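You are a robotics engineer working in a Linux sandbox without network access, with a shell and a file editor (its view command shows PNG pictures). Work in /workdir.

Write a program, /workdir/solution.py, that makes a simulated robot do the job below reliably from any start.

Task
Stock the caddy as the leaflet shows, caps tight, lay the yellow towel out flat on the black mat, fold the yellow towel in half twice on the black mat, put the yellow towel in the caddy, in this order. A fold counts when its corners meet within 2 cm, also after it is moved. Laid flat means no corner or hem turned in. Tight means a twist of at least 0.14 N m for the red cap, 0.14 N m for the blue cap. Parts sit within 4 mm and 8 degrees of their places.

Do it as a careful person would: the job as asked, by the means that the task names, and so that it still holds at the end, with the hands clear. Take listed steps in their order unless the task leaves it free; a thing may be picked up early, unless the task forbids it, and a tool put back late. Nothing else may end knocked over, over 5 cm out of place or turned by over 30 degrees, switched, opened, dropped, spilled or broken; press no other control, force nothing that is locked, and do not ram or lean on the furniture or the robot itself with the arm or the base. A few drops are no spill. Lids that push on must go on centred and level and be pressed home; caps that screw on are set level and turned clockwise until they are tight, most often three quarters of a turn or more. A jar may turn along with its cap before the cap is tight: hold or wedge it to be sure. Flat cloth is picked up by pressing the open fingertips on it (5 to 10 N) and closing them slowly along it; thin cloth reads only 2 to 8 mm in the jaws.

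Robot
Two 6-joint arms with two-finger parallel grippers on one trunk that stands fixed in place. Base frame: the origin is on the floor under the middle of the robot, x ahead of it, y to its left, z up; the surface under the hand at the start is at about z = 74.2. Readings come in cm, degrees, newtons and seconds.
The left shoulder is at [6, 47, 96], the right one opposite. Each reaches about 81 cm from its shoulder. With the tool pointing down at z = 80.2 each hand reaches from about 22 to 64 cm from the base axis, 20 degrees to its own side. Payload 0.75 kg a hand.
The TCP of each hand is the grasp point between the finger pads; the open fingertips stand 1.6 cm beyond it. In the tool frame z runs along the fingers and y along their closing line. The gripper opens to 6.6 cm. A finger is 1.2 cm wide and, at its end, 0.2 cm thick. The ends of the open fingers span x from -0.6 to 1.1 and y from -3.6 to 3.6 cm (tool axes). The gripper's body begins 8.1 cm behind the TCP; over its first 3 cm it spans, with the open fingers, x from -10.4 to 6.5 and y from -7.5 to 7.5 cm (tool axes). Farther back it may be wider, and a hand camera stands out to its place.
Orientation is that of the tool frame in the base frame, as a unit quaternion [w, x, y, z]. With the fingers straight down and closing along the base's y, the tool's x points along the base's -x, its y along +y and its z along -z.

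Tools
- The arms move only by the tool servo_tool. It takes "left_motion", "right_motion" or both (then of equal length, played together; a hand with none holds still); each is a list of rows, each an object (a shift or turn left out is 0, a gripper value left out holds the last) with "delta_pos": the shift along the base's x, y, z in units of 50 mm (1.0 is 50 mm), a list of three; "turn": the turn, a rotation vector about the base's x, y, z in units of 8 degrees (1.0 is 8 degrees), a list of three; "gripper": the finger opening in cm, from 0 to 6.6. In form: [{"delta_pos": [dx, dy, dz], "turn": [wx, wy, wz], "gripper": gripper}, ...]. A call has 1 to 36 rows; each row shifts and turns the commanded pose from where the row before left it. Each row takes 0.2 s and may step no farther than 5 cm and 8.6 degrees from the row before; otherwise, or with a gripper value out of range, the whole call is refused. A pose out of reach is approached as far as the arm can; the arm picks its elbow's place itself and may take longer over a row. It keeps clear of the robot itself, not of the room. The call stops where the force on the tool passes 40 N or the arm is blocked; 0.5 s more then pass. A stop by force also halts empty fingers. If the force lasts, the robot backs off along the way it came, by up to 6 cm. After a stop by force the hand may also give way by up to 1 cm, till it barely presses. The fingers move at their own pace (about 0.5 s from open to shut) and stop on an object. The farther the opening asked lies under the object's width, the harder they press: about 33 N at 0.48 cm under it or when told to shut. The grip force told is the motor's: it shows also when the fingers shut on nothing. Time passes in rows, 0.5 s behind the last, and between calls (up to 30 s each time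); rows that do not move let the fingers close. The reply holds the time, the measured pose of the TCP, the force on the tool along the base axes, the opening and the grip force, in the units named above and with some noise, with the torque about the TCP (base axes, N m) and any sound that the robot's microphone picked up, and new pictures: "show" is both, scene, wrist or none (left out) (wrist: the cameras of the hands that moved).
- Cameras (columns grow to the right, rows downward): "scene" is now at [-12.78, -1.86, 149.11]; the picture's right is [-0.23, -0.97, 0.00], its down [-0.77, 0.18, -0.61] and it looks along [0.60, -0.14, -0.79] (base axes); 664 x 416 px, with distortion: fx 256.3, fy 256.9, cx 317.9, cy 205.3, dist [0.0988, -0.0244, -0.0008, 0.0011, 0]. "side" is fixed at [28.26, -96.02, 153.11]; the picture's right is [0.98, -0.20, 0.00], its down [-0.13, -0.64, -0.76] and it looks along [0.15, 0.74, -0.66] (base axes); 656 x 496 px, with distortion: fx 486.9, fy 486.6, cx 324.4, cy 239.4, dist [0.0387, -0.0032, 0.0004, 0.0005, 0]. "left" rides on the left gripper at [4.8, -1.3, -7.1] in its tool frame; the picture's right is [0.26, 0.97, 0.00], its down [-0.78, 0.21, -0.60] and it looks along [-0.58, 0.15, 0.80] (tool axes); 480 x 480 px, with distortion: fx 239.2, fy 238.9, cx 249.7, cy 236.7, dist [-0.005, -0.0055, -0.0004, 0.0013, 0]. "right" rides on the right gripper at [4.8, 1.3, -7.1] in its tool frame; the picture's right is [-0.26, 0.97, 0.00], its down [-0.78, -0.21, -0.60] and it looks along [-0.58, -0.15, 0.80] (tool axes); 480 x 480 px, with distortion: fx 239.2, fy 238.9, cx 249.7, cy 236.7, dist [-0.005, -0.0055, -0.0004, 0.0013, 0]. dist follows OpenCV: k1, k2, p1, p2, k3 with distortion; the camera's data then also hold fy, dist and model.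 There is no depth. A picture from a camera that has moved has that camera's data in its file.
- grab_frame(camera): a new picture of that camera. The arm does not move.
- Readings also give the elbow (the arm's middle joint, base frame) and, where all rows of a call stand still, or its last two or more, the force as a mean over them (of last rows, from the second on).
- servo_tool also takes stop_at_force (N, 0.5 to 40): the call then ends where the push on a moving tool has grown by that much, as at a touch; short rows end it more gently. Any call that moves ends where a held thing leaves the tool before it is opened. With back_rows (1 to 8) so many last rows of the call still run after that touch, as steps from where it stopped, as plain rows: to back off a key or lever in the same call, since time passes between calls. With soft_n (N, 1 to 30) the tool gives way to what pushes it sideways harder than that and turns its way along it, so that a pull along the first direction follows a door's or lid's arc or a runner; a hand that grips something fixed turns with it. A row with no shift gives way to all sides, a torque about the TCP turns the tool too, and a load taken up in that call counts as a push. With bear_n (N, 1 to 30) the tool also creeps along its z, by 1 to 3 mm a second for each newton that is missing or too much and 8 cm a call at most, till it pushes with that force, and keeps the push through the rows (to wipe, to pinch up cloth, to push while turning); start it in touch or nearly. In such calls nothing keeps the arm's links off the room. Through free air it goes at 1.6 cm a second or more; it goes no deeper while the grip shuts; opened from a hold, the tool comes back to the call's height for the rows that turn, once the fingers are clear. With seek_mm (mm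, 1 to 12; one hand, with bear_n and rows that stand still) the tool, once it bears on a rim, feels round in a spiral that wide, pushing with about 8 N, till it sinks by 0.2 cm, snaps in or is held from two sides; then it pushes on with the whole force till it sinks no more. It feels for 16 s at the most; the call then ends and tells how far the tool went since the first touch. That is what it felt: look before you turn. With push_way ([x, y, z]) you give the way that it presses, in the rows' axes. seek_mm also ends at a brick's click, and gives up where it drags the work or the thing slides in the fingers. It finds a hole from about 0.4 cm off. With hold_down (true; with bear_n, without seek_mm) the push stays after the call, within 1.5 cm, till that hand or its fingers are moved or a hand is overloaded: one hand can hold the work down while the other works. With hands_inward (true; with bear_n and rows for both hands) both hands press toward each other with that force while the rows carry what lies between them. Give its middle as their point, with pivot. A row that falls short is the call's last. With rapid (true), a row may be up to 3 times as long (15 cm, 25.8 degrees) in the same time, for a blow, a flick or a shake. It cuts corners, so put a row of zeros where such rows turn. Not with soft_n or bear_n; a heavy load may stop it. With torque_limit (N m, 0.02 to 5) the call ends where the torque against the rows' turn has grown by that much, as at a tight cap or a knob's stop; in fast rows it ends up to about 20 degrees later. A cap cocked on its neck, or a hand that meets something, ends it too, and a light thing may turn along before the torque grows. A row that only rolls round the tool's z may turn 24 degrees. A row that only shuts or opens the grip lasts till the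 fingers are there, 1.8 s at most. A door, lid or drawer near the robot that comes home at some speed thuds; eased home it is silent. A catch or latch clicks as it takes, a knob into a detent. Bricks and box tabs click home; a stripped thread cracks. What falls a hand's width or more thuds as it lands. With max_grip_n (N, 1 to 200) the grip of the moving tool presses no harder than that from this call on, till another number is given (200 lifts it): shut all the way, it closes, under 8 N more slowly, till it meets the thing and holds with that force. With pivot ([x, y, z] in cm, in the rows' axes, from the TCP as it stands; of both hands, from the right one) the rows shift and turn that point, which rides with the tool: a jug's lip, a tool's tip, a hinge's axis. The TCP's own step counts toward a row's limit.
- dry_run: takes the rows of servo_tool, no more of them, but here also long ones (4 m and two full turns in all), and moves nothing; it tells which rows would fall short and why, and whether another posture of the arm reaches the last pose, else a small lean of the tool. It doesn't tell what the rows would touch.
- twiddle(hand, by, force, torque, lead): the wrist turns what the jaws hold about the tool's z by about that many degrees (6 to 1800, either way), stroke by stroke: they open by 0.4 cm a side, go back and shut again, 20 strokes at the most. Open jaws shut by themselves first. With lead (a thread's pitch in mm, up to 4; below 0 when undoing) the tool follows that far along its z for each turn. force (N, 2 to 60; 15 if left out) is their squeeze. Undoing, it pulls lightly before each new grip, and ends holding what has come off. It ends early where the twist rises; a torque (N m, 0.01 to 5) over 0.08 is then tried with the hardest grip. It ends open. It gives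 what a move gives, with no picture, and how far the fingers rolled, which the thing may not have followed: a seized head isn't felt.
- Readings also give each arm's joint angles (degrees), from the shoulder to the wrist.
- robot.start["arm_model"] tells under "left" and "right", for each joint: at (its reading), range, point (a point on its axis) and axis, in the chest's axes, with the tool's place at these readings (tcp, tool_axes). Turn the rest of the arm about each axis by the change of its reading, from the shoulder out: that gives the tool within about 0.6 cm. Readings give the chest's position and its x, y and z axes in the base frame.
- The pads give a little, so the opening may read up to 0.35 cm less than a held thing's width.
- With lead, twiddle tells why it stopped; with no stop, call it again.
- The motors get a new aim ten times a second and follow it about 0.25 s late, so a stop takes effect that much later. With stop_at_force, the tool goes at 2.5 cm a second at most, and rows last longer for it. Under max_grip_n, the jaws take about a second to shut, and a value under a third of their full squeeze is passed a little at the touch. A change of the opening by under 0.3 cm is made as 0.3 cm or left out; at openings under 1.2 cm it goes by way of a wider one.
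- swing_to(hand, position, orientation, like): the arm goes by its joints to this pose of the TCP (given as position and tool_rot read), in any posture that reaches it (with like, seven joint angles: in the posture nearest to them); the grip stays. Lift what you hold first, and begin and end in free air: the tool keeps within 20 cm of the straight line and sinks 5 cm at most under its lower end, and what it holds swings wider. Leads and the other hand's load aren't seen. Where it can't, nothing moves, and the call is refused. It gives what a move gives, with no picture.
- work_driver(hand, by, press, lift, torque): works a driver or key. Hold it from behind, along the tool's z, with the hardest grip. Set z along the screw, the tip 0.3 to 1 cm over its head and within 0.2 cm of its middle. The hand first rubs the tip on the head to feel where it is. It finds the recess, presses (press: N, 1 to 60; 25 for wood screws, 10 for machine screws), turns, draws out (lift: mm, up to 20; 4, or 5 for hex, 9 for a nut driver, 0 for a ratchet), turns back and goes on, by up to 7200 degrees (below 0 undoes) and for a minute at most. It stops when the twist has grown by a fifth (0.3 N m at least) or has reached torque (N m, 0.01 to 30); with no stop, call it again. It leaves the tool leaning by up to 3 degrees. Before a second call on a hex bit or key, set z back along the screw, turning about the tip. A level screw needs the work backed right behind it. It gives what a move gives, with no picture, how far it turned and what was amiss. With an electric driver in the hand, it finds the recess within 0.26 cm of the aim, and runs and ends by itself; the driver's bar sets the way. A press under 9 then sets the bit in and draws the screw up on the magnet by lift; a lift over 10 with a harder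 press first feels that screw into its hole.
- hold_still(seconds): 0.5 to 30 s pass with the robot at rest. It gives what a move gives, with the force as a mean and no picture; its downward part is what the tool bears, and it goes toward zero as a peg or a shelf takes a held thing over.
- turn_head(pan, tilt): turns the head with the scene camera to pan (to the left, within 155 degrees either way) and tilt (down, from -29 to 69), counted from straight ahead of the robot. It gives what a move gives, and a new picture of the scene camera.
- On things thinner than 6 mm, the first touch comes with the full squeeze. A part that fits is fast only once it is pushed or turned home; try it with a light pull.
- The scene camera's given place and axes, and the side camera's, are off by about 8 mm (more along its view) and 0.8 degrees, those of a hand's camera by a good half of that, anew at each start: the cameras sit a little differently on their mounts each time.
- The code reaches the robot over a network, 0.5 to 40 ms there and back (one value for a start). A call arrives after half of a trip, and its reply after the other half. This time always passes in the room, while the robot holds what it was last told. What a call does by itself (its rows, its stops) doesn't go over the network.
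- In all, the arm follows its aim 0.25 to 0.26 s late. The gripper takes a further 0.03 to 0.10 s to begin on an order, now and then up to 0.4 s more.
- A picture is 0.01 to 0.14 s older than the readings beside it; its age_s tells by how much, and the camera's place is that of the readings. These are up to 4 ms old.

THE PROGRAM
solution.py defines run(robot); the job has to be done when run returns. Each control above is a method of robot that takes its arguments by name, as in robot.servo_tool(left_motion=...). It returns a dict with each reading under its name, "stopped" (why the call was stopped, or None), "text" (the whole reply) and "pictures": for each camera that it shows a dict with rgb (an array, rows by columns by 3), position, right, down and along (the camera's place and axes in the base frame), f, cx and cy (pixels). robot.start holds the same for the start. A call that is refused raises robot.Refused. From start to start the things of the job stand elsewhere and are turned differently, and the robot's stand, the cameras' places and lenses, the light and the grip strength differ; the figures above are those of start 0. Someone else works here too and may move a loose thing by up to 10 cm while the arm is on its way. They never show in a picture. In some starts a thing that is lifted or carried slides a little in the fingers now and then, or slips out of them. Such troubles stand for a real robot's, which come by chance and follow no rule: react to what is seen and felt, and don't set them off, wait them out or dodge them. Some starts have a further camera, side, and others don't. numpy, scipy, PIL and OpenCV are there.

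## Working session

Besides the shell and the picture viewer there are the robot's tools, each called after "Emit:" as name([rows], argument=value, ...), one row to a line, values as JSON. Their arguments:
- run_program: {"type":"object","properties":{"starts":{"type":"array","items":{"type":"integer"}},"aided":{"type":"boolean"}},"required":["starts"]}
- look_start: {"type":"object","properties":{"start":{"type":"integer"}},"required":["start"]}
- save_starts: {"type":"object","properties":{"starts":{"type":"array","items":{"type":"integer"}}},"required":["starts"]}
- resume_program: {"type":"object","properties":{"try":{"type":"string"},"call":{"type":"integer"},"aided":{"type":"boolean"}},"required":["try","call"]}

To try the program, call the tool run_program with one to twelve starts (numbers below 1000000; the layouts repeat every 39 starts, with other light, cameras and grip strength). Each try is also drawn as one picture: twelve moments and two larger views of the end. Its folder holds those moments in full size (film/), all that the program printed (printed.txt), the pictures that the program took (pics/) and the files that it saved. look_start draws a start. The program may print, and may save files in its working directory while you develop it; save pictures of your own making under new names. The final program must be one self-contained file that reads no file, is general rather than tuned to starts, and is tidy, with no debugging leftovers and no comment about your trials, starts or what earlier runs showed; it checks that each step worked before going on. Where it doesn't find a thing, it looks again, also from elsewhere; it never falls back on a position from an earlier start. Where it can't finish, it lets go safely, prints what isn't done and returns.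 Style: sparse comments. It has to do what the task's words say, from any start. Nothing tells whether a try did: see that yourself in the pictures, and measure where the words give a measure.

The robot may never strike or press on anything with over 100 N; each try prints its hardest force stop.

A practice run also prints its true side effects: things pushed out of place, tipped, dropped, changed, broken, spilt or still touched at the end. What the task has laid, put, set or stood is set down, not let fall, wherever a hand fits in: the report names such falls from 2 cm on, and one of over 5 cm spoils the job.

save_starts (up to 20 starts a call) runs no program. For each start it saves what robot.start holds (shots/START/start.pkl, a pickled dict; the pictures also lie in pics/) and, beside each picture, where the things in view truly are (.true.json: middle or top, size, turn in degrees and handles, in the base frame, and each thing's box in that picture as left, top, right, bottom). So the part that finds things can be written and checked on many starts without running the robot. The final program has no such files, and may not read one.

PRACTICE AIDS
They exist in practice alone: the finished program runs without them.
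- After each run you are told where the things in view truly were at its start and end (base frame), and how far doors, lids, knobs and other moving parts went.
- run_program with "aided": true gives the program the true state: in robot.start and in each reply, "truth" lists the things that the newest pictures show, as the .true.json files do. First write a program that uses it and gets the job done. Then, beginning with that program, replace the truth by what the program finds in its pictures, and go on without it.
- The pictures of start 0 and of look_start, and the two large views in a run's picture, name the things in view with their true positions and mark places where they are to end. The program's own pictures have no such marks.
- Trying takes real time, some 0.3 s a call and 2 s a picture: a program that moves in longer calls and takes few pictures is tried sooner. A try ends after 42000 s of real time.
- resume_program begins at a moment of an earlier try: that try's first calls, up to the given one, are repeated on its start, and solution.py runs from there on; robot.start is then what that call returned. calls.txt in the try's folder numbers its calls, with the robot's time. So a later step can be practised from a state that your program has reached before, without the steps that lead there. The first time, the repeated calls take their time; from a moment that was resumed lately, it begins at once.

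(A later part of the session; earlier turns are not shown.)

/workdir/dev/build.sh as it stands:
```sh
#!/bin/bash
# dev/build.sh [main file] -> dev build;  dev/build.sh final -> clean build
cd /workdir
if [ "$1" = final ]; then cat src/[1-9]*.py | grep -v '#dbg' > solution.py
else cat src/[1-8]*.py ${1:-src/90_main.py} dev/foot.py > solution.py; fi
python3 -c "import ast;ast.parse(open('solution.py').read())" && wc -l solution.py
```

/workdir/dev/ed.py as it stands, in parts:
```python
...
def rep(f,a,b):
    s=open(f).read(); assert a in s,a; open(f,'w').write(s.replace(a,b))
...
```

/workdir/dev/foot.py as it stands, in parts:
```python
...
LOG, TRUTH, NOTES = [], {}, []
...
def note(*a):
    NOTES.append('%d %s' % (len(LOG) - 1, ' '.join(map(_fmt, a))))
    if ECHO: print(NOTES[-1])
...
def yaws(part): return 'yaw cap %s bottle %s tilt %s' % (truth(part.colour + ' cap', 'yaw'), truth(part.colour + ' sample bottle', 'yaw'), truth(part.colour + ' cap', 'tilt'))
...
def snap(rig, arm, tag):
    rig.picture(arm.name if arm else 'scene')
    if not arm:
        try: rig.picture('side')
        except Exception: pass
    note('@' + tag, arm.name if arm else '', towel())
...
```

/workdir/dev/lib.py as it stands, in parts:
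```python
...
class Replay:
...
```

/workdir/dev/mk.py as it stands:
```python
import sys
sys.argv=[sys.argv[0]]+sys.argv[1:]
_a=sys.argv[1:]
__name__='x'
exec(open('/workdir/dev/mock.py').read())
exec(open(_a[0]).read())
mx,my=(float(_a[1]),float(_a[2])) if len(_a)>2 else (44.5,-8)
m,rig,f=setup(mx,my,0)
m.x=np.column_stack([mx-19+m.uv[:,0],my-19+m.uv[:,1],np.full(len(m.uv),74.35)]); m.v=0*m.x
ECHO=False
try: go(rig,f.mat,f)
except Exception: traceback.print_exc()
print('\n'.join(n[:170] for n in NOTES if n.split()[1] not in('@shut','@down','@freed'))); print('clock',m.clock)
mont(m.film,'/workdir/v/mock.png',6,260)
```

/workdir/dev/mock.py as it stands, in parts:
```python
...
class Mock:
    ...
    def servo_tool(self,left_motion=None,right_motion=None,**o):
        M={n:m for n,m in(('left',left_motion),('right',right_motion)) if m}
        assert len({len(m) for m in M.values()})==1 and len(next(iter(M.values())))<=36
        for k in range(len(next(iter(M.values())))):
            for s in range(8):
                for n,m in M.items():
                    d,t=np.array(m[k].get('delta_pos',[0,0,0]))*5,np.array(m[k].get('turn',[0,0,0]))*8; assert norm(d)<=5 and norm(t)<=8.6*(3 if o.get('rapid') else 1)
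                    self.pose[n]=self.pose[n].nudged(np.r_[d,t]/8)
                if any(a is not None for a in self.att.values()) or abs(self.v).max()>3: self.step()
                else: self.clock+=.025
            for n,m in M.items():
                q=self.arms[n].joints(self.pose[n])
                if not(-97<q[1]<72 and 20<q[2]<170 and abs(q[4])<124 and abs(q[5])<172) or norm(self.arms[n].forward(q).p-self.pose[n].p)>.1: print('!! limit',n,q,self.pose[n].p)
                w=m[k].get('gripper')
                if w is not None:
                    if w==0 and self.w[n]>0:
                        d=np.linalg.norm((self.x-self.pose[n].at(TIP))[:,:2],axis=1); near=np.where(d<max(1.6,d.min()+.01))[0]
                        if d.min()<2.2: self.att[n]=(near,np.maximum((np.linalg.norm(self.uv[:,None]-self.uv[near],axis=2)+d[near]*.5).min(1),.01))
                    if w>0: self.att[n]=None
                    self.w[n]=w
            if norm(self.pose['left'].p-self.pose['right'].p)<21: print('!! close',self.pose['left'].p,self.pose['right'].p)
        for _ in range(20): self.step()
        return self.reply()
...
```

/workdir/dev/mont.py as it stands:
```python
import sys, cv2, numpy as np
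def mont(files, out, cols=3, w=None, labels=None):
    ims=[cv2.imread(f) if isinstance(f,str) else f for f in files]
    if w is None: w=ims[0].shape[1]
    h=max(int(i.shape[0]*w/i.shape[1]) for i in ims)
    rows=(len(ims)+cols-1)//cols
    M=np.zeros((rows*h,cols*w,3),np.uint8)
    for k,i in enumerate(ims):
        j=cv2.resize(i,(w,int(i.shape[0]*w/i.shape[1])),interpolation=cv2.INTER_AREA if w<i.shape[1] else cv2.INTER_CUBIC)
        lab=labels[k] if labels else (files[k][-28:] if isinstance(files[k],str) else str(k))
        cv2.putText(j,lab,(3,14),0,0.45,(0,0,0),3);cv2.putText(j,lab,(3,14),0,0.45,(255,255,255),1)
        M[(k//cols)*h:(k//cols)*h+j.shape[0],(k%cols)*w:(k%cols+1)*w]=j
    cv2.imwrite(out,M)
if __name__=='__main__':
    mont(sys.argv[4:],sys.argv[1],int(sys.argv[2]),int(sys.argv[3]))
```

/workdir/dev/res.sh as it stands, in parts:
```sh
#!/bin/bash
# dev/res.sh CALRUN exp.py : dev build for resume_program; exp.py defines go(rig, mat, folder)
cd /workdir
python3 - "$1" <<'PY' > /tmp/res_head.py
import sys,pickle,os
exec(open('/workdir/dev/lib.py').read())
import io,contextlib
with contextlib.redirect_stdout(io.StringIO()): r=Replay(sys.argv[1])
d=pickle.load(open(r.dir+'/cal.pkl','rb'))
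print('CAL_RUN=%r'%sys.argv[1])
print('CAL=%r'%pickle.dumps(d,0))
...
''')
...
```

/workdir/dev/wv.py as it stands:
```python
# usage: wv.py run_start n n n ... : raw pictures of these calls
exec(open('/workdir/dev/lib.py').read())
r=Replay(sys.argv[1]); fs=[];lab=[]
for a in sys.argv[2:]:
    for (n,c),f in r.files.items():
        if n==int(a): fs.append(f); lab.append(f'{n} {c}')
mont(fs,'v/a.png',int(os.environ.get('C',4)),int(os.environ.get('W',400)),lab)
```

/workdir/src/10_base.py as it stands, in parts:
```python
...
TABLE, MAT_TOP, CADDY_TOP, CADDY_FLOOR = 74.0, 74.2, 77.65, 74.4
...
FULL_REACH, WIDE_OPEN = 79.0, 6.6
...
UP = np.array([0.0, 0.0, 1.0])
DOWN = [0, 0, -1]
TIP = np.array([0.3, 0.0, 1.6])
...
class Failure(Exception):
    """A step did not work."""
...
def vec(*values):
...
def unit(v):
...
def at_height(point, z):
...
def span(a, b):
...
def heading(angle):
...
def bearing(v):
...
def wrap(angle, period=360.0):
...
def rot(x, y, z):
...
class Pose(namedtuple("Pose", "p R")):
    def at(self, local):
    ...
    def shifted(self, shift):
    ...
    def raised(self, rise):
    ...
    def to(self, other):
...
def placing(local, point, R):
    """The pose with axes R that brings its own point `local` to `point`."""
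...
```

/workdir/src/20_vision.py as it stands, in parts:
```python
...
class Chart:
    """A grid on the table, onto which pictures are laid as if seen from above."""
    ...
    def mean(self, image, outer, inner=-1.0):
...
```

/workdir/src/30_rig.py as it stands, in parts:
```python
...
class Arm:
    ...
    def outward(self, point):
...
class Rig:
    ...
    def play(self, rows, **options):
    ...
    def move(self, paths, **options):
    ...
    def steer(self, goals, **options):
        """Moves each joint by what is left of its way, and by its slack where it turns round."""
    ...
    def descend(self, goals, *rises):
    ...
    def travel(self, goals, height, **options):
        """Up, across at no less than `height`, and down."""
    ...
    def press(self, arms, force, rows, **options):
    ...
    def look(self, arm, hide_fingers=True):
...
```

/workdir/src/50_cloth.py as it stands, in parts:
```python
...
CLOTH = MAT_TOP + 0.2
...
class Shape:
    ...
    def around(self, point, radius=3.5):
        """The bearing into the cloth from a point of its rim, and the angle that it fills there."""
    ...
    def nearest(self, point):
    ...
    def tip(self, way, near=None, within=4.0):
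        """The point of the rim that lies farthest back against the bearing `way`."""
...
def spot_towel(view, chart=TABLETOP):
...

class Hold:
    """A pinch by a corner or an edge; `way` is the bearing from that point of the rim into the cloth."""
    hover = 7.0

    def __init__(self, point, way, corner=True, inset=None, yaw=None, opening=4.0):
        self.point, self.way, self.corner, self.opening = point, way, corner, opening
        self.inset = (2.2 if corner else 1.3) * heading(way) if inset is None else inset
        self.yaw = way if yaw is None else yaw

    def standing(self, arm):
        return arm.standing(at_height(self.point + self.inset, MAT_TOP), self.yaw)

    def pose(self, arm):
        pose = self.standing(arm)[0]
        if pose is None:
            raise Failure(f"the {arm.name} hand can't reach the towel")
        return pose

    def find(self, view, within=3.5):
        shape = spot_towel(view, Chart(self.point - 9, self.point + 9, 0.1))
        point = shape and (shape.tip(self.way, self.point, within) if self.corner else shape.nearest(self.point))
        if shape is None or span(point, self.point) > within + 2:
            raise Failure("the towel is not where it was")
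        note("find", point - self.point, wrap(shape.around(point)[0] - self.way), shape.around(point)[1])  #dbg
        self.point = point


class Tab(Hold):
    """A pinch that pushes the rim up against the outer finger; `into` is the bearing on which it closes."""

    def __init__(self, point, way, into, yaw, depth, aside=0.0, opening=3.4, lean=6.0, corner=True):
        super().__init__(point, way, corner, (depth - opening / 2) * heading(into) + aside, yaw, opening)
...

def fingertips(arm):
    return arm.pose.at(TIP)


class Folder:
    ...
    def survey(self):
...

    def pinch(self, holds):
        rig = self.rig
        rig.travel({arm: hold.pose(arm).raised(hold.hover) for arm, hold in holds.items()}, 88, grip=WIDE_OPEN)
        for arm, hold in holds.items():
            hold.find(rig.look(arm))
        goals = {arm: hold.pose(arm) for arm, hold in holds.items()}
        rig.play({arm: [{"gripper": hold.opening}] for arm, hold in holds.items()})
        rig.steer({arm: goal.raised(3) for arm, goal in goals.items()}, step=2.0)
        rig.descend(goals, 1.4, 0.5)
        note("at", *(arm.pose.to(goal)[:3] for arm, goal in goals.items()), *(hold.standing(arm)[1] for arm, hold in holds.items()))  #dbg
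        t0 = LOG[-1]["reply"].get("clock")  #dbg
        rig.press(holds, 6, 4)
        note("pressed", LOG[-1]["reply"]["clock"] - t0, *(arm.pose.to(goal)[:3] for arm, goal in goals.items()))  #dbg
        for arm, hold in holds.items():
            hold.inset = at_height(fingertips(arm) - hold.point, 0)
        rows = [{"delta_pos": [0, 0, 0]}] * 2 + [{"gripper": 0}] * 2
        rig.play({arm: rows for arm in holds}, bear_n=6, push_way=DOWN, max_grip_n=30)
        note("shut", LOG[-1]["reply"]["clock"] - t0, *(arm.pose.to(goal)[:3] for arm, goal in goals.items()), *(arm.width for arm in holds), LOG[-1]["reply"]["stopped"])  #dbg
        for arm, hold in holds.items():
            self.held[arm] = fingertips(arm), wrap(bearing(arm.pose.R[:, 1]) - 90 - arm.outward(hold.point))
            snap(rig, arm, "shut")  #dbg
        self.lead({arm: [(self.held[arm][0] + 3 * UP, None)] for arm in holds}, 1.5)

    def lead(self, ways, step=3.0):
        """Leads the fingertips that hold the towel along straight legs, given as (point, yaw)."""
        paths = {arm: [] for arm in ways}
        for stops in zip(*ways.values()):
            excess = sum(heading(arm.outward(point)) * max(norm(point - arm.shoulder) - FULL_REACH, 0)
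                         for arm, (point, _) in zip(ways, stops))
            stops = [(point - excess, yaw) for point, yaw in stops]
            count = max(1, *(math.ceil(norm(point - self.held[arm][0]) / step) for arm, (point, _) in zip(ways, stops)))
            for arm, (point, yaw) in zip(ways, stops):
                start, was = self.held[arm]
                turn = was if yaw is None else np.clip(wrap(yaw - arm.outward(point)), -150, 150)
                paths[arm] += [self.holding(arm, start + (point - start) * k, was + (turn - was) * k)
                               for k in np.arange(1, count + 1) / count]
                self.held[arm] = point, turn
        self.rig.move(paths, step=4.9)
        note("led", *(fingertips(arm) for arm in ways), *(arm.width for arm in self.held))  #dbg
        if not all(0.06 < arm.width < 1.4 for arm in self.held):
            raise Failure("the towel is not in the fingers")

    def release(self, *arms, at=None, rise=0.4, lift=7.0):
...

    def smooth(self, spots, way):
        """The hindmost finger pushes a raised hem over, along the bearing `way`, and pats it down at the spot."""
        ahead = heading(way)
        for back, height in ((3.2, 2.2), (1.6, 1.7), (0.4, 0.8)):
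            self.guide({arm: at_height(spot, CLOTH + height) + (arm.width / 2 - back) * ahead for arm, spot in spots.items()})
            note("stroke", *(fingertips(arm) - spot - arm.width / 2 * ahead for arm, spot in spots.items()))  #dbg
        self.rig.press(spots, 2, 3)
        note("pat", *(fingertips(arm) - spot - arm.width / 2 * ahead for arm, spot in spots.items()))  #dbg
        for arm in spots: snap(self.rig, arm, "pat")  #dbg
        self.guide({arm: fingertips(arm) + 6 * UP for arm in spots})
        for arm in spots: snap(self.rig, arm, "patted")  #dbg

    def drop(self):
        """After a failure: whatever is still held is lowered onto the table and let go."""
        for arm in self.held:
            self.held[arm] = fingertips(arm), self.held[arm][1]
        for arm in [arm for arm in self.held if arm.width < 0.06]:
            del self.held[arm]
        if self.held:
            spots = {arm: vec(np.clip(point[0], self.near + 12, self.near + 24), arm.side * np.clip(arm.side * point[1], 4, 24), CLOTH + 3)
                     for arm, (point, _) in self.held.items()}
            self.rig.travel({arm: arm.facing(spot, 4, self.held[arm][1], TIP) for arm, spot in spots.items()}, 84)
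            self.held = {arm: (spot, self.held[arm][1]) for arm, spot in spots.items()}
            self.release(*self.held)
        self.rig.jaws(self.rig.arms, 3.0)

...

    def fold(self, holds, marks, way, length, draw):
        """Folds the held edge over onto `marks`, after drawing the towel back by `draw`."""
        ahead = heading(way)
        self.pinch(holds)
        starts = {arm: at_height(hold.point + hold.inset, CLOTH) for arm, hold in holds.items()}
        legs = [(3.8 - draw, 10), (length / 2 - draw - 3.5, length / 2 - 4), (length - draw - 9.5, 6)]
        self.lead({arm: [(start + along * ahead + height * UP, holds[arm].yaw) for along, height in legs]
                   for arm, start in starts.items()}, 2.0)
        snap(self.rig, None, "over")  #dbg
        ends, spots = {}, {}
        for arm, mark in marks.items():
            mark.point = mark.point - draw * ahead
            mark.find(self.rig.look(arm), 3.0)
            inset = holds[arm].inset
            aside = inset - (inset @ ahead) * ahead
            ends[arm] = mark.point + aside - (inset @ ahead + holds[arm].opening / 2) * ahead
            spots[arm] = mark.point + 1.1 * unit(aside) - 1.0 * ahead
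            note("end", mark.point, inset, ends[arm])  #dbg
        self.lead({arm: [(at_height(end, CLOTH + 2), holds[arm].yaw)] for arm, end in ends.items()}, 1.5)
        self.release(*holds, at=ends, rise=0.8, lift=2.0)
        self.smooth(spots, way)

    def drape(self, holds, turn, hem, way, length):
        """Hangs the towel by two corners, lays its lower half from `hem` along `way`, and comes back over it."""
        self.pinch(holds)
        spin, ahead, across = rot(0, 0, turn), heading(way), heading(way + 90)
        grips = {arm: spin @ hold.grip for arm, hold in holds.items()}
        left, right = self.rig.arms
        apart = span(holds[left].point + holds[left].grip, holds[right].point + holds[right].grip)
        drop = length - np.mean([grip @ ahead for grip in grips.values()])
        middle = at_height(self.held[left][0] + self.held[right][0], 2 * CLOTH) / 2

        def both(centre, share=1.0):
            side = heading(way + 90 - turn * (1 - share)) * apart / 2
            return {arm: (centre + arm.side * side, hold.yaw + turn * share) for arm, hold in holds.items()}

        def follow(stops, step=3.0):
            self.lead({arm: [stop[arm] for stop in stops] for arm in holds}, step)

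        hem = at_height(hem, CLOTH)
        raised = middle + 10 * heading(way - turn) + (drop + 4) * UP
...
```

```bash
cd /workdir; cp src/50_cloth.py dev/cloth_v2.py; python3 - <<'EOF'
s=open('src/50_cloth.py').read()
a=s.index('class Hold:'); b=s.index('def fingertips(arm):')
s=s[:a]+'''class Hold:
    """A pinch at a point of the rim; `way` is the bearing from there into the cloth.

    The inner finger stands `depth` in along the bearing `into`; the outer one pushes the rim up against it."""

    def __init__(self, point, way, corner=True, into=None, depth=3.0, aside=0.0, yaw=None, dip=2.0):
        self.point, self.way, self.corner, self.dip = point, way, corner, dip
        self.into = way if into is None else into
        self.yaw = self.into + 90 if yaw is None else yaw
        self.grip, self.opening = depth * heading(self.into) + aside, depth + 0.9

    def standing(self, arm):
        middle = at_height(self.point + self.grip - self.opening / 2 * heading(self.into), MAT_TOP)
        return arm.standing(middle, self.yaw)

    def pose(self, arm):
        pose = self.standing(arm)[0]
        if pose is None:
            raise Failure(f"the {arm.name} hand can't reach the towel")
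        return placing(TIP, pose.at(TIP), rot(*self.dip * heading(self.into - 90)) @ pose.R)

    def find(self, view, within=3.5):
        shape = spot_towel(view, Chart(self.point - 9, self.point + 9, 0.1))
        point = shape and (shape.tip(self.way, self.point, within) if self.corner else shape.nearest(self.point))
        if shape is None or span(point, self.point) > within + 2:
            raise Failure("the towel is not where it was")
        note("find", point, point - self.point, wrap(shape.around(point)[0] - self.way), shape.around(point)[1])  #dbg
        self.point = point


'''+s[b:]
a=s.index('    def pinch(self, holds):'); b=s.index('    def lead(self, ways')
s=s[:a]+'''    def sweep(self, ways, width, force, steps):
        """Bears down and takes the jaws to `width`, while the finger on the side that `ways` points to stands still."""
        rig, left = self.rig, steps
        while left > 0:
            rows = {}
            for arm, way in ways.items():
                side = arm.pose.R[:, 1] * vec(1, 1, 0)
                side = side * np.sign(side @ heading(way))
                widths = np.linspace(arm.width, max(width, 1.3), left + 1).tolist() + [0.0] * (width == 0)
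                rows[arm] = [{"delta_pos": [0, 0, 0]}] * 2 + [{"delta_pos": (side * (before - after) / 10).tolist(), "gripper": after}
                                                              for before, after in zip(widths, widths[1:])] + [{"gripper": width}]
                arm.aim = arm.aim.shifted(side * (arm.width - width) / 2)
            t0 = LOG[-1]["reply"]["clock"]  #dbg
            reply = rig.play(rows, bear_n=force, push_way=DOWN, max_grip_n=30)
            note("sweep", reply["clock"] - t0, *(arm.width for arm in ways), *(fingertips(arm) for arm in ways), (reply["stopped"] or "")[:60])  #dbg
            left = left - 1 if reply["stopped"] and any(abs(arm.width - width) > 0.9 for arm in ways) else 0

    def touch(self, goals, force):
        self.rig.steer({arm: goal.raised(3) for arm, goal in goals.items()}, step=2.0)
        self.rig.descend(goals, 1.4, 0.5)
        self.rig.press(goals, force, 4)
        note("pressed", *(arm.pose.to(goal)[:3] for arm, goal in goals.items()), *(fingertips(arm) for arm in goals))  #dbg

    def pinch(self, holds):
        rig = self.rig
        rig.travel({arm: hold.pose(arm).raised(7) for arm, hold in holds.items()}, 88, grip=WIDE_OPEN)
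        for arm, hold in holds.items():
            hold.find(rig.look(arm))
        rig.play({arm: [{"gripper": hold.opening}] for arm, hold in holds.items()})
        self.touch({arm: hold.pose(arm) for arm, hold in holds.items()}, 6)
        for arm, hold in holds.items():
            hold.grip = at_height(fingertips(arm) - hold.point, 0) + hold.opening / 2 * heading(hold.into)
        self.sweep({arm: hold.into for arm, hold in holds.items()}, 0, 6, 3)
        for arm, hold in holds.items():
            self.held[arm] = fingertips(arm), wrap(bearing(arm.pose.R[:, 1]) - 90 - arm.outward(hold.point))
            note("grip", hold.grip)  #dbg
            snap(rig, arm, "shut")  #dbg
        self.lead({arm: [(self.held[arm][0] + 3 * UP, None)] for arm in holds}, 1.5)

    def iron(self, spots, way, yaws):
        """One finger holds the cloth down behind each spot; the other sweeps over it along the bearing `way`."""
        goals = {arm: arm.standing(at_height(spot - 5.2 * heading(way), MAT_TOP), yaws[arm])[0] for arm, spot in spots.items()}
        self.rig.move({arm: [goal.raised(6)] for arm, goal in goals.items()}, step=2.5, grip=0)
        self.touch(goals, 3)
        for arm in spots: snap(self.rig, arm, "anchored")  #dbg
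        self.sweep({arm: way + 180 for arm in spots}, WIDE_OPEN, 3, 7)
        for arm in spots: snap(self.rig, arm, "swept")  #dbg
        self.rig.move({arm: [arm.pose.raised(7)] for arm in spots}, step=2.0)
        for arm in spots: snap(self.rig, arm, "ironed")  #dbg

'''+s[b:]
a=s.index('    def smooth(self'); b=s.index('    def drop(self')
s=s[:a]+s[b:]
a=s.index('    def fold(self')
s=s[:a]+'''    def fold(self, holds, marks, way, length, draw):
        """Folds the held edge over onto `marks`, after drawing the towel back by `draw`."""
        ahead = heading(way)
        self.pinch(holds)
        starts = {arm: at_height(hold.point + hold.grip, CLOTH) for arm, hold in holds.items()}
        depth = np.mean([hold.grip @ ahead for hold in holds.values()])
        length -= 2 * depth
        legs = [(3.0 - draw, 10), (length / 2 - draw - 2.5, length / 2 - 2), (length - draw - 7, 6)]
        self.lead({arm: [(start + along * ahead + height * UP, holds[arm].yaw) for along, height in legs]
                   for arm, start in starts.items()}, 2.0)
        snap(self.rig, None, "over")  #dbg
        ends = {}
        for arm, mark in marks.items():
            mark.point = mark.point - draw * ahead
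            mark.find(self.rig.look(arm), 3.0)
            grip = holds[arm].grip
            ends[arm] = mark.point + grip - (2 * grip @ ahead + 0.3) * ahead
            note("end", mark.point, grip, ends[arm])  #dbg
        self.lead({arm: [(at_height(end, CLOTH + 2), holds[arm].yaw)] for arm, end in ends.items()}, 1.5)
        self.release(*holds, at=ends, rise=0.8, lift=5.0)
        self.iron({arm: mark.point + 1.0 * heading(way + 90 * np.sign(wrap(mark.way - way))) for arm, mark in marks.items()},
                  way, {arm: hold.yaw for arm, hold in holds.items()})

    def fold_twice(self, corners, ahead):
        left, right = self.rig.arms
        holds = {arm: Hold(corner, ahead - 45 * arm.side, True, ahead, depth, 1.1 * heading(ahead - 90 * arm.side), ahead - 90 * arm.side, dip)
                 for arm, corner, depth, dip in ((left, corners[3], 1.8, 3), (right, corners[0], 2.3, 1))}
        marks = {left: Hold(corners[2], ahead - 135), right: Hold(corners[1], ahead + 135)}
        self.fold(holds, marks, ahead, span(corners[0], corners[1]), 12.0)
        corners, ahead = self.survey().corners()
        note("half", vec(*(span(corners[k - 1], corners[k]) for k in range(4))), ahead)  #dbg
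        hold = Hold(corners[1], ahead + 135, True, ahead + 90, 2.8, -4.5 * heading(ahead), ahead, 4)
        self.fold({right: hold}, {right: Hold(corners[2], ahead - 135)}, ahead + 90, span(corners[1], corners[2]), 4.0)
        corners, ahead = self.survey().corners()
        note("quarter", vec(*(span(corners[k - 1], corners[k]) for k in range(4))), ahead)  #dbg
        return corners, ahead

    def stow(self, corners, ahead):
        arm, edge = self.rig.right, 0.4 * corners[0] + 0.6 * corners[1]
        hold = Hold(edge, ahead + 90, False, depth=3.6, yaw=ahead, dip=6)
        self.pinch({arm: hold})
        across, floor = vec(0, 1, 0), at_height(self.bay, CADDY_FLOOR) + vec(1.6, 0, 0)
        start = self.held[arm][0]
        self.lead({arm: [(at_height(start - 3 * across, CLOTH + 8), 0), (floor + 13 * across + 8 * UP, 0), (floor + 7 * across + 8 * UP, 0)]}, 2.0)
        snap(self.rig, None, "rim")  #dbg
        self.lead({arm: [(floor - 3 * across + 6 * UP, 0), (floor - 6.5 * across + 2.5 * UP, 0)]}, 1.5)
        snap(self.rig, None, "laid")  #dbg
        self.release(arm, rise=1.0)
        self.survey()


'''
open('src/50_cloth.py','w').write(s)
EOF
cat > dev/e5.py <<'EOF'
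def go(rig, mat, f):
    f.stow(*f.fold_twice(*f.survey().corners()))
EOF
sed -i "s/d=np.linalg.norm((self.x-self.pose\[n\].at(TIP))/d=np.linalg.norm((self.x-self.pose[n].at(TIP))/" dev/mock.py
python3 dev/mk.py dev/e5.py 2>&1 | tail -70
```

```text
1 @survey 1075.19 open None top 74.4 own [[25.5,-27.0,74.4],[57.5,-27.0,74.4],[57.5,5.0,74.4],[25.5,5.0,74.4]]
3 find [25.50 5.05 74.40] [0.00 -0.20 0.00] -0.07 93.17
4 find [25.55 -27.05 74.40] [0.30 -0.30 0.00] 1.15 95.88
9 pressed [0.00 -0.00 -0.50] [-0.07 0.06 -0.50] [25.95 3.95 74.70] [26.32 -26.01 74.70]
10 sweep 1.90 0.25 0.25 [27.30 3.95 74.70] [27.92 -26.02 74.70] 
10 grip [1.80 -1.10 0.00]
11 grip [2.37 1.04 0.00]
13 led [27.30 3.95 77.70] [27.92 -26.02 77.70] 0.25 0.25
14 led [36.39 3.95 80.40] [37.00 -26.01 80.40] 0.25 0.25
15 @over  open None top 81.5 own [[34.8,-26.4,78.7],[45.3,-26.3,74.4],[44.8,5.2,74.4],[34.3,3.9,78.8]]
16 find [44.75 5.20 74.40] [-1.00 0.20 0.00] 1.68 94.57
16 end [44.75 5.20 74.40] [1.80 -1.10 0.00] [42.65 4.10 74.40]
17 find [45.30 -26.35 74.40] [-0.20 0.90 0.00] -0.96 95.23
17 end [45.30 -26.35 74.40] [2.37 1.04 0.00] [42.63 -25.31 74.40]
18 led [42.65 4.10 76.40] [42.63 -25.31 76.40] 0.25 0.25
23 open [0.00 0.00 0.00] [0.00 0.00 -0.00]
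31 pressed [-0.00 0.00 -0.50] [-0.00 0.00 -0.50] [39.55 4.20 74.70] [40.10 -25.35 74.70]
32 @anchored left open None top 78.0 own [[39.5,-26.5,74.4],[42.1,-28.1,74.4],[41.0,4.6,74.4],[37.2,4.2,74.4]]
33 @anchored right open None top 78.0 own [[39.5,-26.5,74.4],[42.1,-28.1,74.4],[41.0,4.6,74.4],[37.2,4.2,74.4]]
34 sweep 2.50 6.60 6.60 [42.72 4.20 74.70] [43.27 -25.35 74.70] 
35 @swept left open None top 77.6 own [[40.5,-26.6,74.4],[42.7,-27.8,74.4],[41.6,4.3,74.4],[36.1,3.9,74.4]]
36 @swept right open None top 77.6 own [[40.5,-26.6,74.4],[42.7,-27.8,74.4],[41.6,4.3,74.4],[36.1,3.9,74.4]]
38 @ironed left open None top 77.6 own [[40.5,-26.6,74.4],[42.7,-27.8,74.4],[41.6,4.3,74.4],[36.1,3.9,74.4]]
39 @ironed right open None top 77.6 own [[40.5,-26.6,74.4],[42.7,-27.8,74.4],[41.6,4.3,74.4],[36.1,3.9,74.4]]
41 @survey 433.69 open None top 77.6 own [[40.5,-26.6,74.4],[42.7,-27.8,74.4],[41.6,4.3,74.4],[36.1,3.9,74.4]]
41 half [33.11 10.75 32.81 11.50] 1.87
43 find [47.20 -27.35 74.40] [-0.80 0.90 0.00] 2.16 98.22
48 pressed [0.00 0.00 -0.50] [42.67 -26.55 74.70]
49 sweep 1.90 0.25 [42.61 -24.70 74.70] 
49 grip [-4.59 2.65 0.00]
51 led [42.61 -24.70 77.70] 0.25
52 led [42.08 -8.50 80.40] 0.25
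53 @over  open None top 81.8 own [[45.1,-8.1,78.2],[40.4,-7.0,81.8],[41.4,0.2,74.4],[37.5,1.3,74.4]]
54 find [46.63 1.70 74.40] [0.50 1.20 0.00] -0.42 82.51
54 end [46.63 1.70 74.40] [-4.59 2.65 0.00] [42.23 -1.54 74.40]
55 led [42.23 -1.54 76.40] 0.25
59 open [-0.00 -0.00 -0.00]
66 pressed [0.22 0.25 -0.16] [45.57 -3.80 74.36]
67 @anchored right open None top 78.4 own [[45.8,-4.5,74.4],[44.0,-3.8,74.5],[44.3,-0.8,74.4],[37.5,1.1,74.4]]
68 sweep 2.50 6.60 [45.46 -0.62 74.36] 
69 @swept right open None top 78.8 own [[43.8,-5.8,74.4],[43.4,-4.4,74.5],[44.4,0.6,74.4],[37.5,1.1,74.4]]
71 @ironed right open None top 78.8 own [[43.8,-5.8,74.4],[43.4,-4.4,74.5],[44.4,0.6,74.4],[37.5,1.1,74.4]]
73 @survey 195.56 open None top 78.8 own [[43.8,-5.8,74.4],[43.4,-4.4,74.5],[44.4,0.6,74.4],[37.5,1.1,74.4]]
73 quarter [12.84 12.37 10.57 12.51] 1.51
75 find [45.35 -11.90 74.40] [0.50 -1.20 0.00] 19.23 181.76
80 pressed [-0.11 0.12 -0.50] [45.43 -10.67 74.70]
81 sweep 1.90 0.25 [45.38 -8.44 74.70] 
81 grip [0.02 3.48 0.00]
83 led [45.38 -8.44 77.70] 0.25
84 led [39.60 -37.50 82.40] 0.25
85 @rim  open None top 84.4 own [[38.3,-30.0,76.3],[44.6,-27.5,74.4],[39.0,-29.6,74.4],[41.8,-19.8,74.5]]
86 led [39.60 -51.00 76.90] 0.25
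87 @laid  open None top 79.0 own [[44.4,-41.1,75.1],[42.6,-36.5,74.4],[37.7,-39.9,74.6],[42.5,-31.4,74.9]]
91 open [0.00 0.00 0.00]
95 @survey 221.19 open None top 78.5 own [[44.5,-41.3,75.5],[42.7,-36.6,74.4],[30.8,-43.3,74.4],[42.5,-31.4,74.8]]
clock 90.10000000000336
```

```bash
cd /workdir; dev/res.sh 010_start10 dev/e5.py
```

```text
1342 solution.py
```

Emit:
resume_program(try="010_start10", call=362, aided=true)

```text
start 10: the program ran to its end; ended at 521 s after 36 calls; force stops 0; side effects: wj towel is still touched; picture: runs/016_start10/film.png
truly, at the start (base frame, cm): red sample bottle middle [35.8, 30.6, 78.3], turned -122.0 degrees; blue sample bottle middle [26.2, 40.3, 78.3], turned 93.0 degrees; red cap middle [39.5, 40.9, 74.8], turned 38.0 degrees; blue cap middle [34.9, 22.8, 74.8], turned 152.0 degrees; yellow towel middle [56.1, 29.8, 76.0], its own corners [[50.7, 27.7, 74.1], [54.9, 18.0, 74.1], [56.7, 20.4, 75.0], [50.5, 41.0, 74.1]], 20% lying open; black mat top [44.5, -8.0, 74.2], turned -90.0 degrees; caddy top [38.0, -44.5, 74.4], turned -90.0 degrees
truly, at the end (base frame, cm): red sample bottle middle [52.7, -38.7, 78.7], turned 128.0 degrees; blue sample bottle middle [52.7, -50.3, 78.7], turned -71.0 degrees; red cap middle [52.7, -38.7, 82.8], turned -138.0 degrees; blue cap middle [52.7, -50.3, 82.9], turned 39.0 degrees; yellow towel middle [39.7, -10.5, 74.5], its own corners [[45.6, 5.6, 74.3], [43.3, 4.9, 75.5], [49.9, -25.2, 75.1], [47.8, -26.4, 74.4]], 50% lying open; black mat top [44.5, -8.0, 74.2], turned -90.0 degrees; caddy top [38.1, -44.5, 74.4], turned -90.0 degrees; caddy middle [41.6, -44.5, 75.8], turned -90.0 degrees; leaflet middle [78.8, -42.5, 87.3], turned -94.0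 degrees
^^^^^^^^^^^^^^^^^^
  File "solution.py", line 1049, in iron
    self.sweep({arm: way + 180 for arm in spots}, WIDE_OPEN, 3, 7)
    ~~~~~~~~~~^^^^^^^^^^^^^^^^^^^^^^^^^^^^^^^^^^^^^^^^^^^^^^^^^^^^
  File "solution.py", line 1016, in sweep
    t0 = LOG[-1]["reply"]["clock"]  #dbg
         ~~~~~~~~~~~~~~~~^^^^^^^^^
KeyError: 'clock'
```

```bash
cd /workdir; cut -c1-170 runs/016_start10/notes.txt | grep -v -E '@(shut|down|freed|anchored|swept|ironed) left'
```

```text
1 @survey 1071.62 open 0.97 top 75.8 own [[56.9,5.1,74.9],[24.9,4.1,74.3],[27.3,-27.5,74.4],[57.3,-27.0,74.9]]
3 find [25.65 3.90 74.40] [-0.10 -0.10 0.00] -1.50 102.15
4 find [27.30 -27.45 74.40] [-0.20 -0.20 0.00] 4.32 119.74
9 pressed [-0.05 -0.09 -0.16] [-0.05 -0.04 -0.22] [26.16 2.89 74.36] [28.06 -26.31 74.42]
10 sweep 2.00 0.26 0.26 [26.50 2.74 74.38] [28.71 -26.09 74.48] 
10 grip [1.86 -1.01 0.00]
11 grip [2.36 1.14 0.00]
12 @shut right open 0.93 top 75.8 own [[55.5,5.8,74.8],[25.8,3.5,74.2],[28.3,-27.2,74.8],[57.2,-26.2,74.8]]
13 led [26.12 3.50 75.52] [28.64 -26.29 76.82] 0.30 0.30
14 led [34.29 3.22 79.75] [36.50 -26.36 80.16] 0.30 0.26
16 @over  open 0.54 top 81.3 own [[45.5,5.7,74.8],[33.7,4.0,79.6],[36.1,-27.4,80.5],[47.6,-26.0,74.9]]
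17 find [46.70 4.90 74.40] [0.20 0.90 0.00] 0.76 96.82
17 end [46.70 4.90 74.40] [1.86 -1.01 0.00] [44.54 3.89 74.40]
18 find [48.50 -26.10 74.40] [2.50 1.40 0.00] 7.99 110.38
18 end [48.50 -26.10 74.40] [2.36 1.14 0.00] [45.84 -24.96 74.40]
19 led [44.12 4.18 75.62] [45.38 -25.03 76.06] 0.30 0.26
25 @down right open 0.47 top 76.9 own [[45.5,5.7,74.5],[43.5,4.8,74.7],[45.5,-25.8,75.3],[47.8,-26.5,74.3]]
26 open [-0.46 0.08 -0.12] [0.12 0.06 -0.02]
29 @freed right open 0.5 top 76.4 own [[45.5,5.6,74.4],[42.6,4.5,75.2],[49.9,-25.2,75.1],[47.8,-26.4,74.4]]
34 pressed [-0.20 0.32 -0.33] [-0.08 -0.06 -0.42] [41.71 3.57 74.53] [43.39 -25.04 74.62]
36 @anchored right open 0.5 top 75.7 own [[45.6,5.6,74.3],[43.3,4.9,75.5],[49.9,-25.2,75.1],[47.8,-26.4,74.4]]
36 EXC Traceback (most recent call last):   File "solution.py", line 1337, in run     _run(_Tap(robot))     ~~~~^^^^^^^^^^^^^   File "solution.py", line 1282, in run     
```

```bash
cd /workdir; C=4 W=400 python3 dev/wv.py 016_start10 11 12 17 18 24 25 28 29 35 36; python3 - <<'EOF'
exec(open('/workdir/dev/lib.py').read())
r=Replay('016_start10')
for n in range(5,36):
    e=r.log[n]
    if 'left_position' in e['reply'] and e['call']=='servo_tool':
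        r.rig.note(e['reply']); a=r.rig.right
        print(n,len(e['args'].get('right_motion',[])),fingertips(a),a.pose.R[:,2],a.width,(e['aim']['right'][0]-a.read.p),e['reply']['right_ft_force'])
EOF
```

```text
5 1 [ 28.4  -26.58  81.42] [ 0.02  0.11 -0.99] 3.18 [-0.12  0.22 -0.08] [2.3, 1.5, 2.0]
6 3 [ 28.1  -26.32  77.36] [ 0.01  0.11 -0.99] 3.18 [-0.24  0.2  -0.26] [0.8, 1.1, 3.9]
7 1 [ 27.96 -26.3   75.64] [ 0.02  0.11 -0.99] 3.18 [-0.23  0.16 -0.31] [0.6, -0.9, 4.1]
8 1 [ 28.03 -26.31  74.62] [ 0.02  0.1  -0.99] 3.18 [-0.27  0.12 -0.22] [1.1, 1.3, 3.4]
9 4 [ 28.06 -26.31  74.42] [ 0.02  0.11 -0.99] 3.15 [-0.3   0.12 -0.02] [-0.8, -1.2, 12.5]
10 7 [ 28.71 -26.09  74.48] [ 0.01  0.1  -1.  ] 0.26 [ 0.61 -0.11 -0.06] [-9.5, -3.7, 11.3]
13 2 [ 28.64 -26.29  76.82] [ 0.04  0.05 -1.  ] 0.3 [0.06 0.2  0.66] [3.7, 3.5, -6.8]
14 16 [ 36.5  -26.36  80.16] [ 0.05  0.04 -1.  ] 0.26 [0.42 0.06 0.23] [-5.3, -3.4, 1.8]
19 8 [ 45.38 -25.03  76.06] [ 0.05  0.04 -1.  ] 0.26 [0.44 0.08 0.33] [-7.0, -4.1, 1.8]
20 1 [ 46.07 -24.97  75.84] [ 0.06  0.03 -1.  ] 0.26 [0.32 0.15 0.31] [-7.8, -3.7, 1.4]
21 1 [ 45.82 -25.13  74.87] [ 0.06  0.03 -1.  ] 0.3 [-0.08  0.09  0.14] [-1.5, -0.4, 3.0]
22 1 [ 45.92 -25.01  75.04] [ 0.06  0.03 -1.  ] 0.26 [0.16 0.32 0.38] [-8.5, -4.3, 1.5]
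23 1 [ 45.96 -24.84  75.01] [ 0.06  0.04 -1.  ] 0.3 [-0.19  0.08  0.14] [2.8, 1.5, 3.8]
26 1 [ 45.96 -24.89  74.98] [ 0.06  0.04 -1.  ] 3.0 [-0.19  0.13  0.17] [-1.0, -2.5, 2.1]
27 4 [ 45.54 -25.09  79.6 ] [ 0.05  0.03 -1.  ] 3.0 [0.57 0.51 1.64] [-0.2, -0.2, -4.3]
30 2 [ 43.13 -25.22  79.  ] [-0.02  0.1  -1.  ] 0.0 [0.13 0.11 1.2 ] [9.0, 5.0, -4.5]
31 2 [ 43.3  -25.11  77.65] [-0.    0.11 -0.99] 0.0 [-0.1   0.   -0.05] [2.4, 1.0, 4.0]
32 2 [ 43.23 -25.05  75.48] [ 0.    0.11 -0.99] 0.0 [-0.08  0.02  0.08] [1.4, 0.8, 3.4]
33 1 [ 43.25 -25.1   74.77] [ 0.    0.11 -0.99] 0.0 [0.44 0.29 0.29] [-6.1, -4.1, 3.4]
34 4 [ 43.39 -25.04  74.62] [ 0.01  0.11 -0.99] 0.0 [0.3  0.22 0.44] [-8.4, -6.4, 10.2]
```

View /workdir/v/a.png

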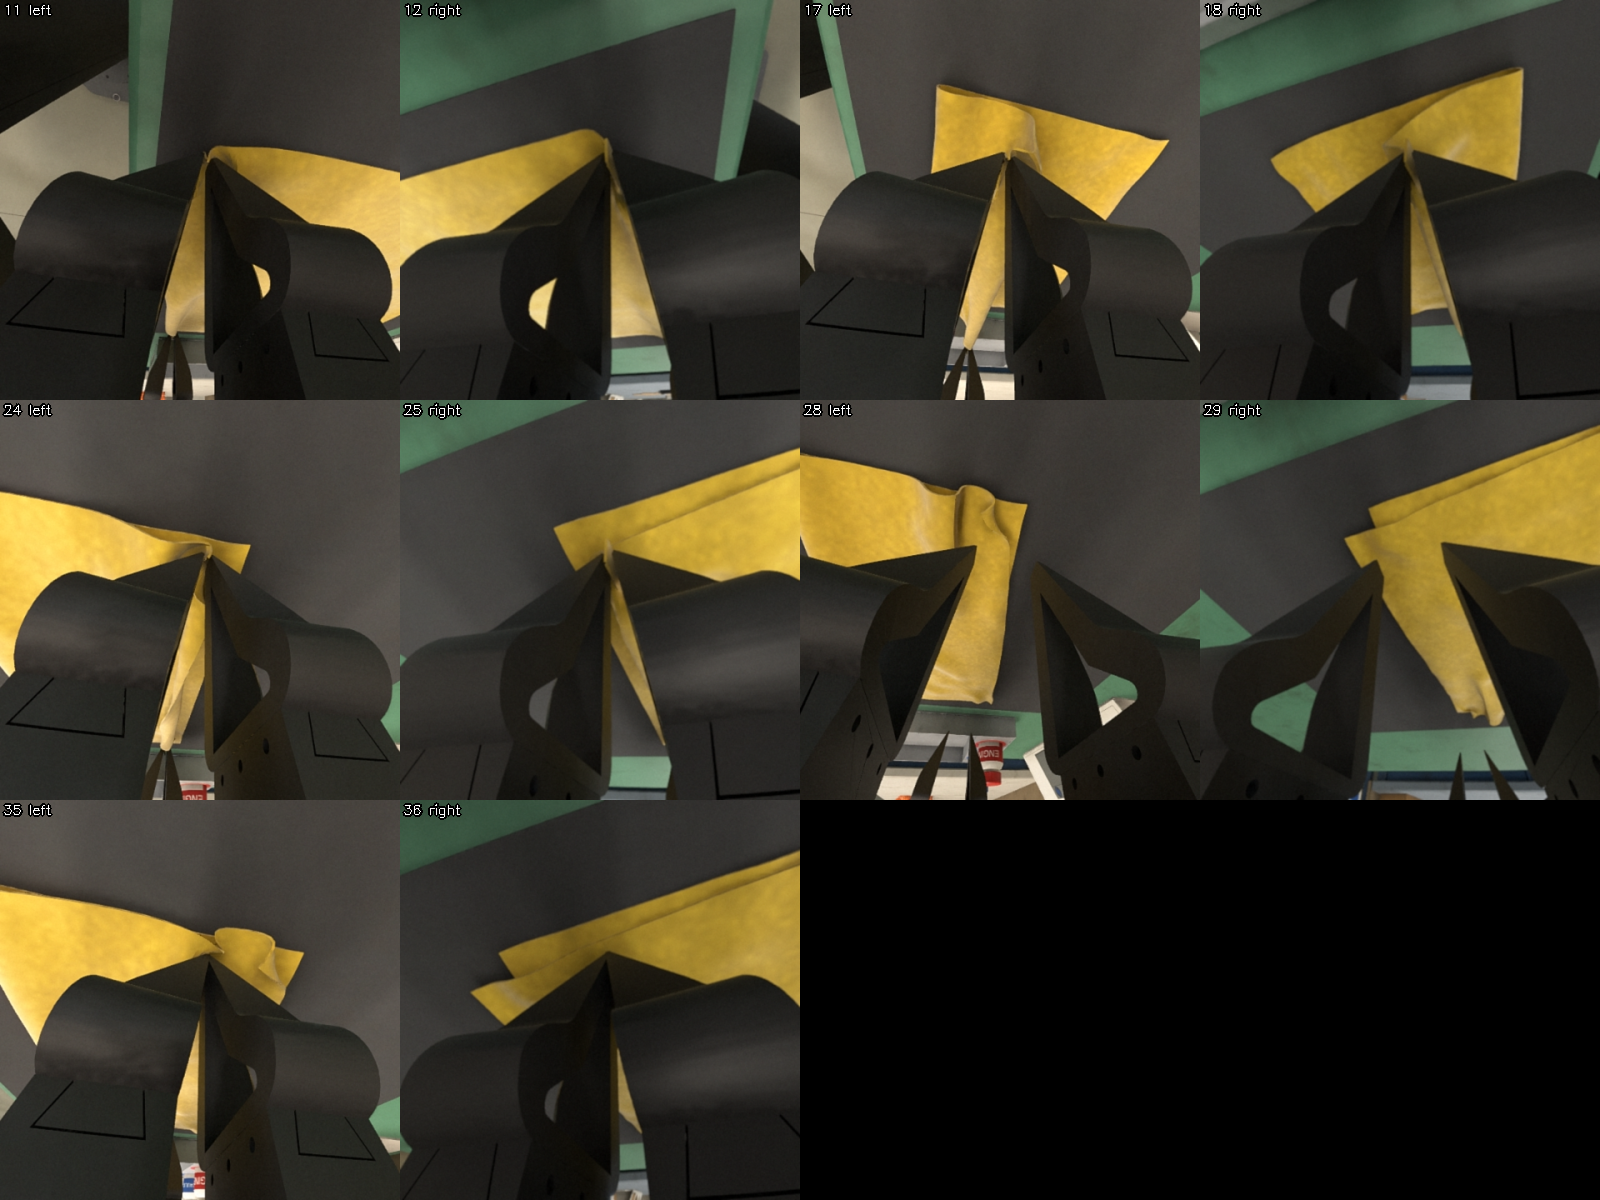

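```bash
cd /workdir
python3 - <<'EOF'
exec(open('/workdir/dev/ed.py').read())
print(open('/workdir/dev/ed.py').read())
rep(C,'''                rows[arm] = [{"delta_pos": [0, 0, 0]}] * 2 + [{"delta_pos": (side * (before - after) / 10).tolist(), "gripper": after}
                                                              for before, after in zip(widths, widths[1:])] + [{"gripper": width}]
                arm.aim = arm.aim.shifted(side * (arm.width - width) / 2)
            t0 = LOG[-1]["reply"]["clock"]  #dbg
''','''                shift, out = side * (arm.width - width) / 2, heading(arm.outward(arm.read.p))
                slack = at_height(arm.read.p - arm.aim.p + 0.15 * unit(shift) + 0.4 * out * np.clip(2 * unit(shift) @ out, -1, 1), 0)
                rows[arm] = [{"delta_pos": (slack / 5).tolist()}, {"delta_pos": [0, 0, 0]}] + [
                    {"delta_pos": (side * (before - after) / 10).tolist(), "gripper": after}
                    for before, after in zip(widths, widths[1:])] + [{"gripper": width}]
                arm.aim = arm.aim.shifted(slack + shift)
            was = {arm: fingertips(arm) + arm.width / 2 * heading(way) for arm, way in ways.items()}  #dbg
''')
rep(C,'''note("sweep", reply["clock"] - t0, *(arm.width for arm in ways), *(fingertips(arm) for arm in ways),''','''note("sweep", *(arm.width for arm in ways), "anchor slid", *(fingertips(arm) + arm.width / 2 * heading(way) - was[arm] for arm, way in ways.items()),''')
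rep(C,'(2 * grip @ ahead + 0.3)','(2 * grip @ ahead + 1.3)')
rep(C,'spot - 5.2 * heading(way)','spot - 5.8 * heading(way)')
rep(C,'((left, corners[3], 1.8, 3), (right, corners[0], 2.3, 1))','((left, corners[3], 1.8, 2), (right, corners[0], 1.8, 2))')
EOF
python3 dev/mk.py dev/e5.py 2>&1 | tail -2; dev/res.sh 010_start10 dev/e5.py
```

```text
def sub(f,a,b,new):
    s=open(f).read(); i=s.index(a); j=s.index(b,i) if b else len(s); open(f,'w').write(s[:i]+new+s[j:])
def rep(f,a,b):
    s=open(f).read(); assert a in s,a; open(f,'w').write(s.replace(a,b))
B,V,G,P,C,M=['/workdir/src/'+n+'.py' for n in('10_base','20_vision','30_rig','40_parts','50_cloth','90_main')]

95 @survey 220.06 open None top 78.4 own [[45.8,-38.3,74.4],[33.9,-38.7,74.4],[35.7,-39.1,74.4],[48.1,-37.2,74.4]]
clock 90.30000000000341
1345 solution.py
```

Emit:
resume_program(try="010_start10", call=362, aided=true)

```text
start 10: the program ran to its end; ended at 593 s after 100 calls; force stops 0; side effects: none; picture: runs/017_start10/film.png
truly, at the start (base frame, cm): red sample bottle middle [35.8, 30.6, 78.3], turned -122.0 degrees; blue sample bottle middle [26.2, 40.3, 78.3], turned 93.0 degrees; red cap middle [39.5, 40.9, 74.8], turned 38.0 degrees; blue cap middle [34.9, 22.8, 74.8], turned 152.0 degrees; yellow towel middle [56.1, 29.8, 76.0], its own corners [[50.7, 27.7, 74.1], [54.9, 18.0, 74.1], [56.7, 20.4, 75.0], [50.5, 41.0, 74.1]], 20% lying open; black mat top [44.5, -8.0, 74.2], turned -90.0 degrees; caddy top [38.0, -44.5, 74.4], turned -90.0 degrees
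truly, at the end (base frame, cm): red sample bottle middle [52.7, -38.7, 78.7], turned 128.0 degrees; blue sample bottle middle [52.7, -50.3, 78.7], turned -71.0 degrees; red cap middle [52.7, -38.7, 82.8], turned -138.0 degrees; blue cap middle [52.7, -50.3, 82.9], turned 39.0 degrees; yellow towel middle [38.6, -44.8, 75.0], its own corners [[46.4, -36.0, 74.6], [46.1, -36.1, 75.8], [47.0, -38.5, 75.0], [44.4, -40.0, 76.5]], 27% lying open; black mat top [44.5, -8.0, 74.2], turned -90.0 degrees; caddy top [38.1, -44.5, 74.4], turned -90.0 degrees; caddy middle [41.6, -44.5, 75.8], turned -90.0 degrees
```

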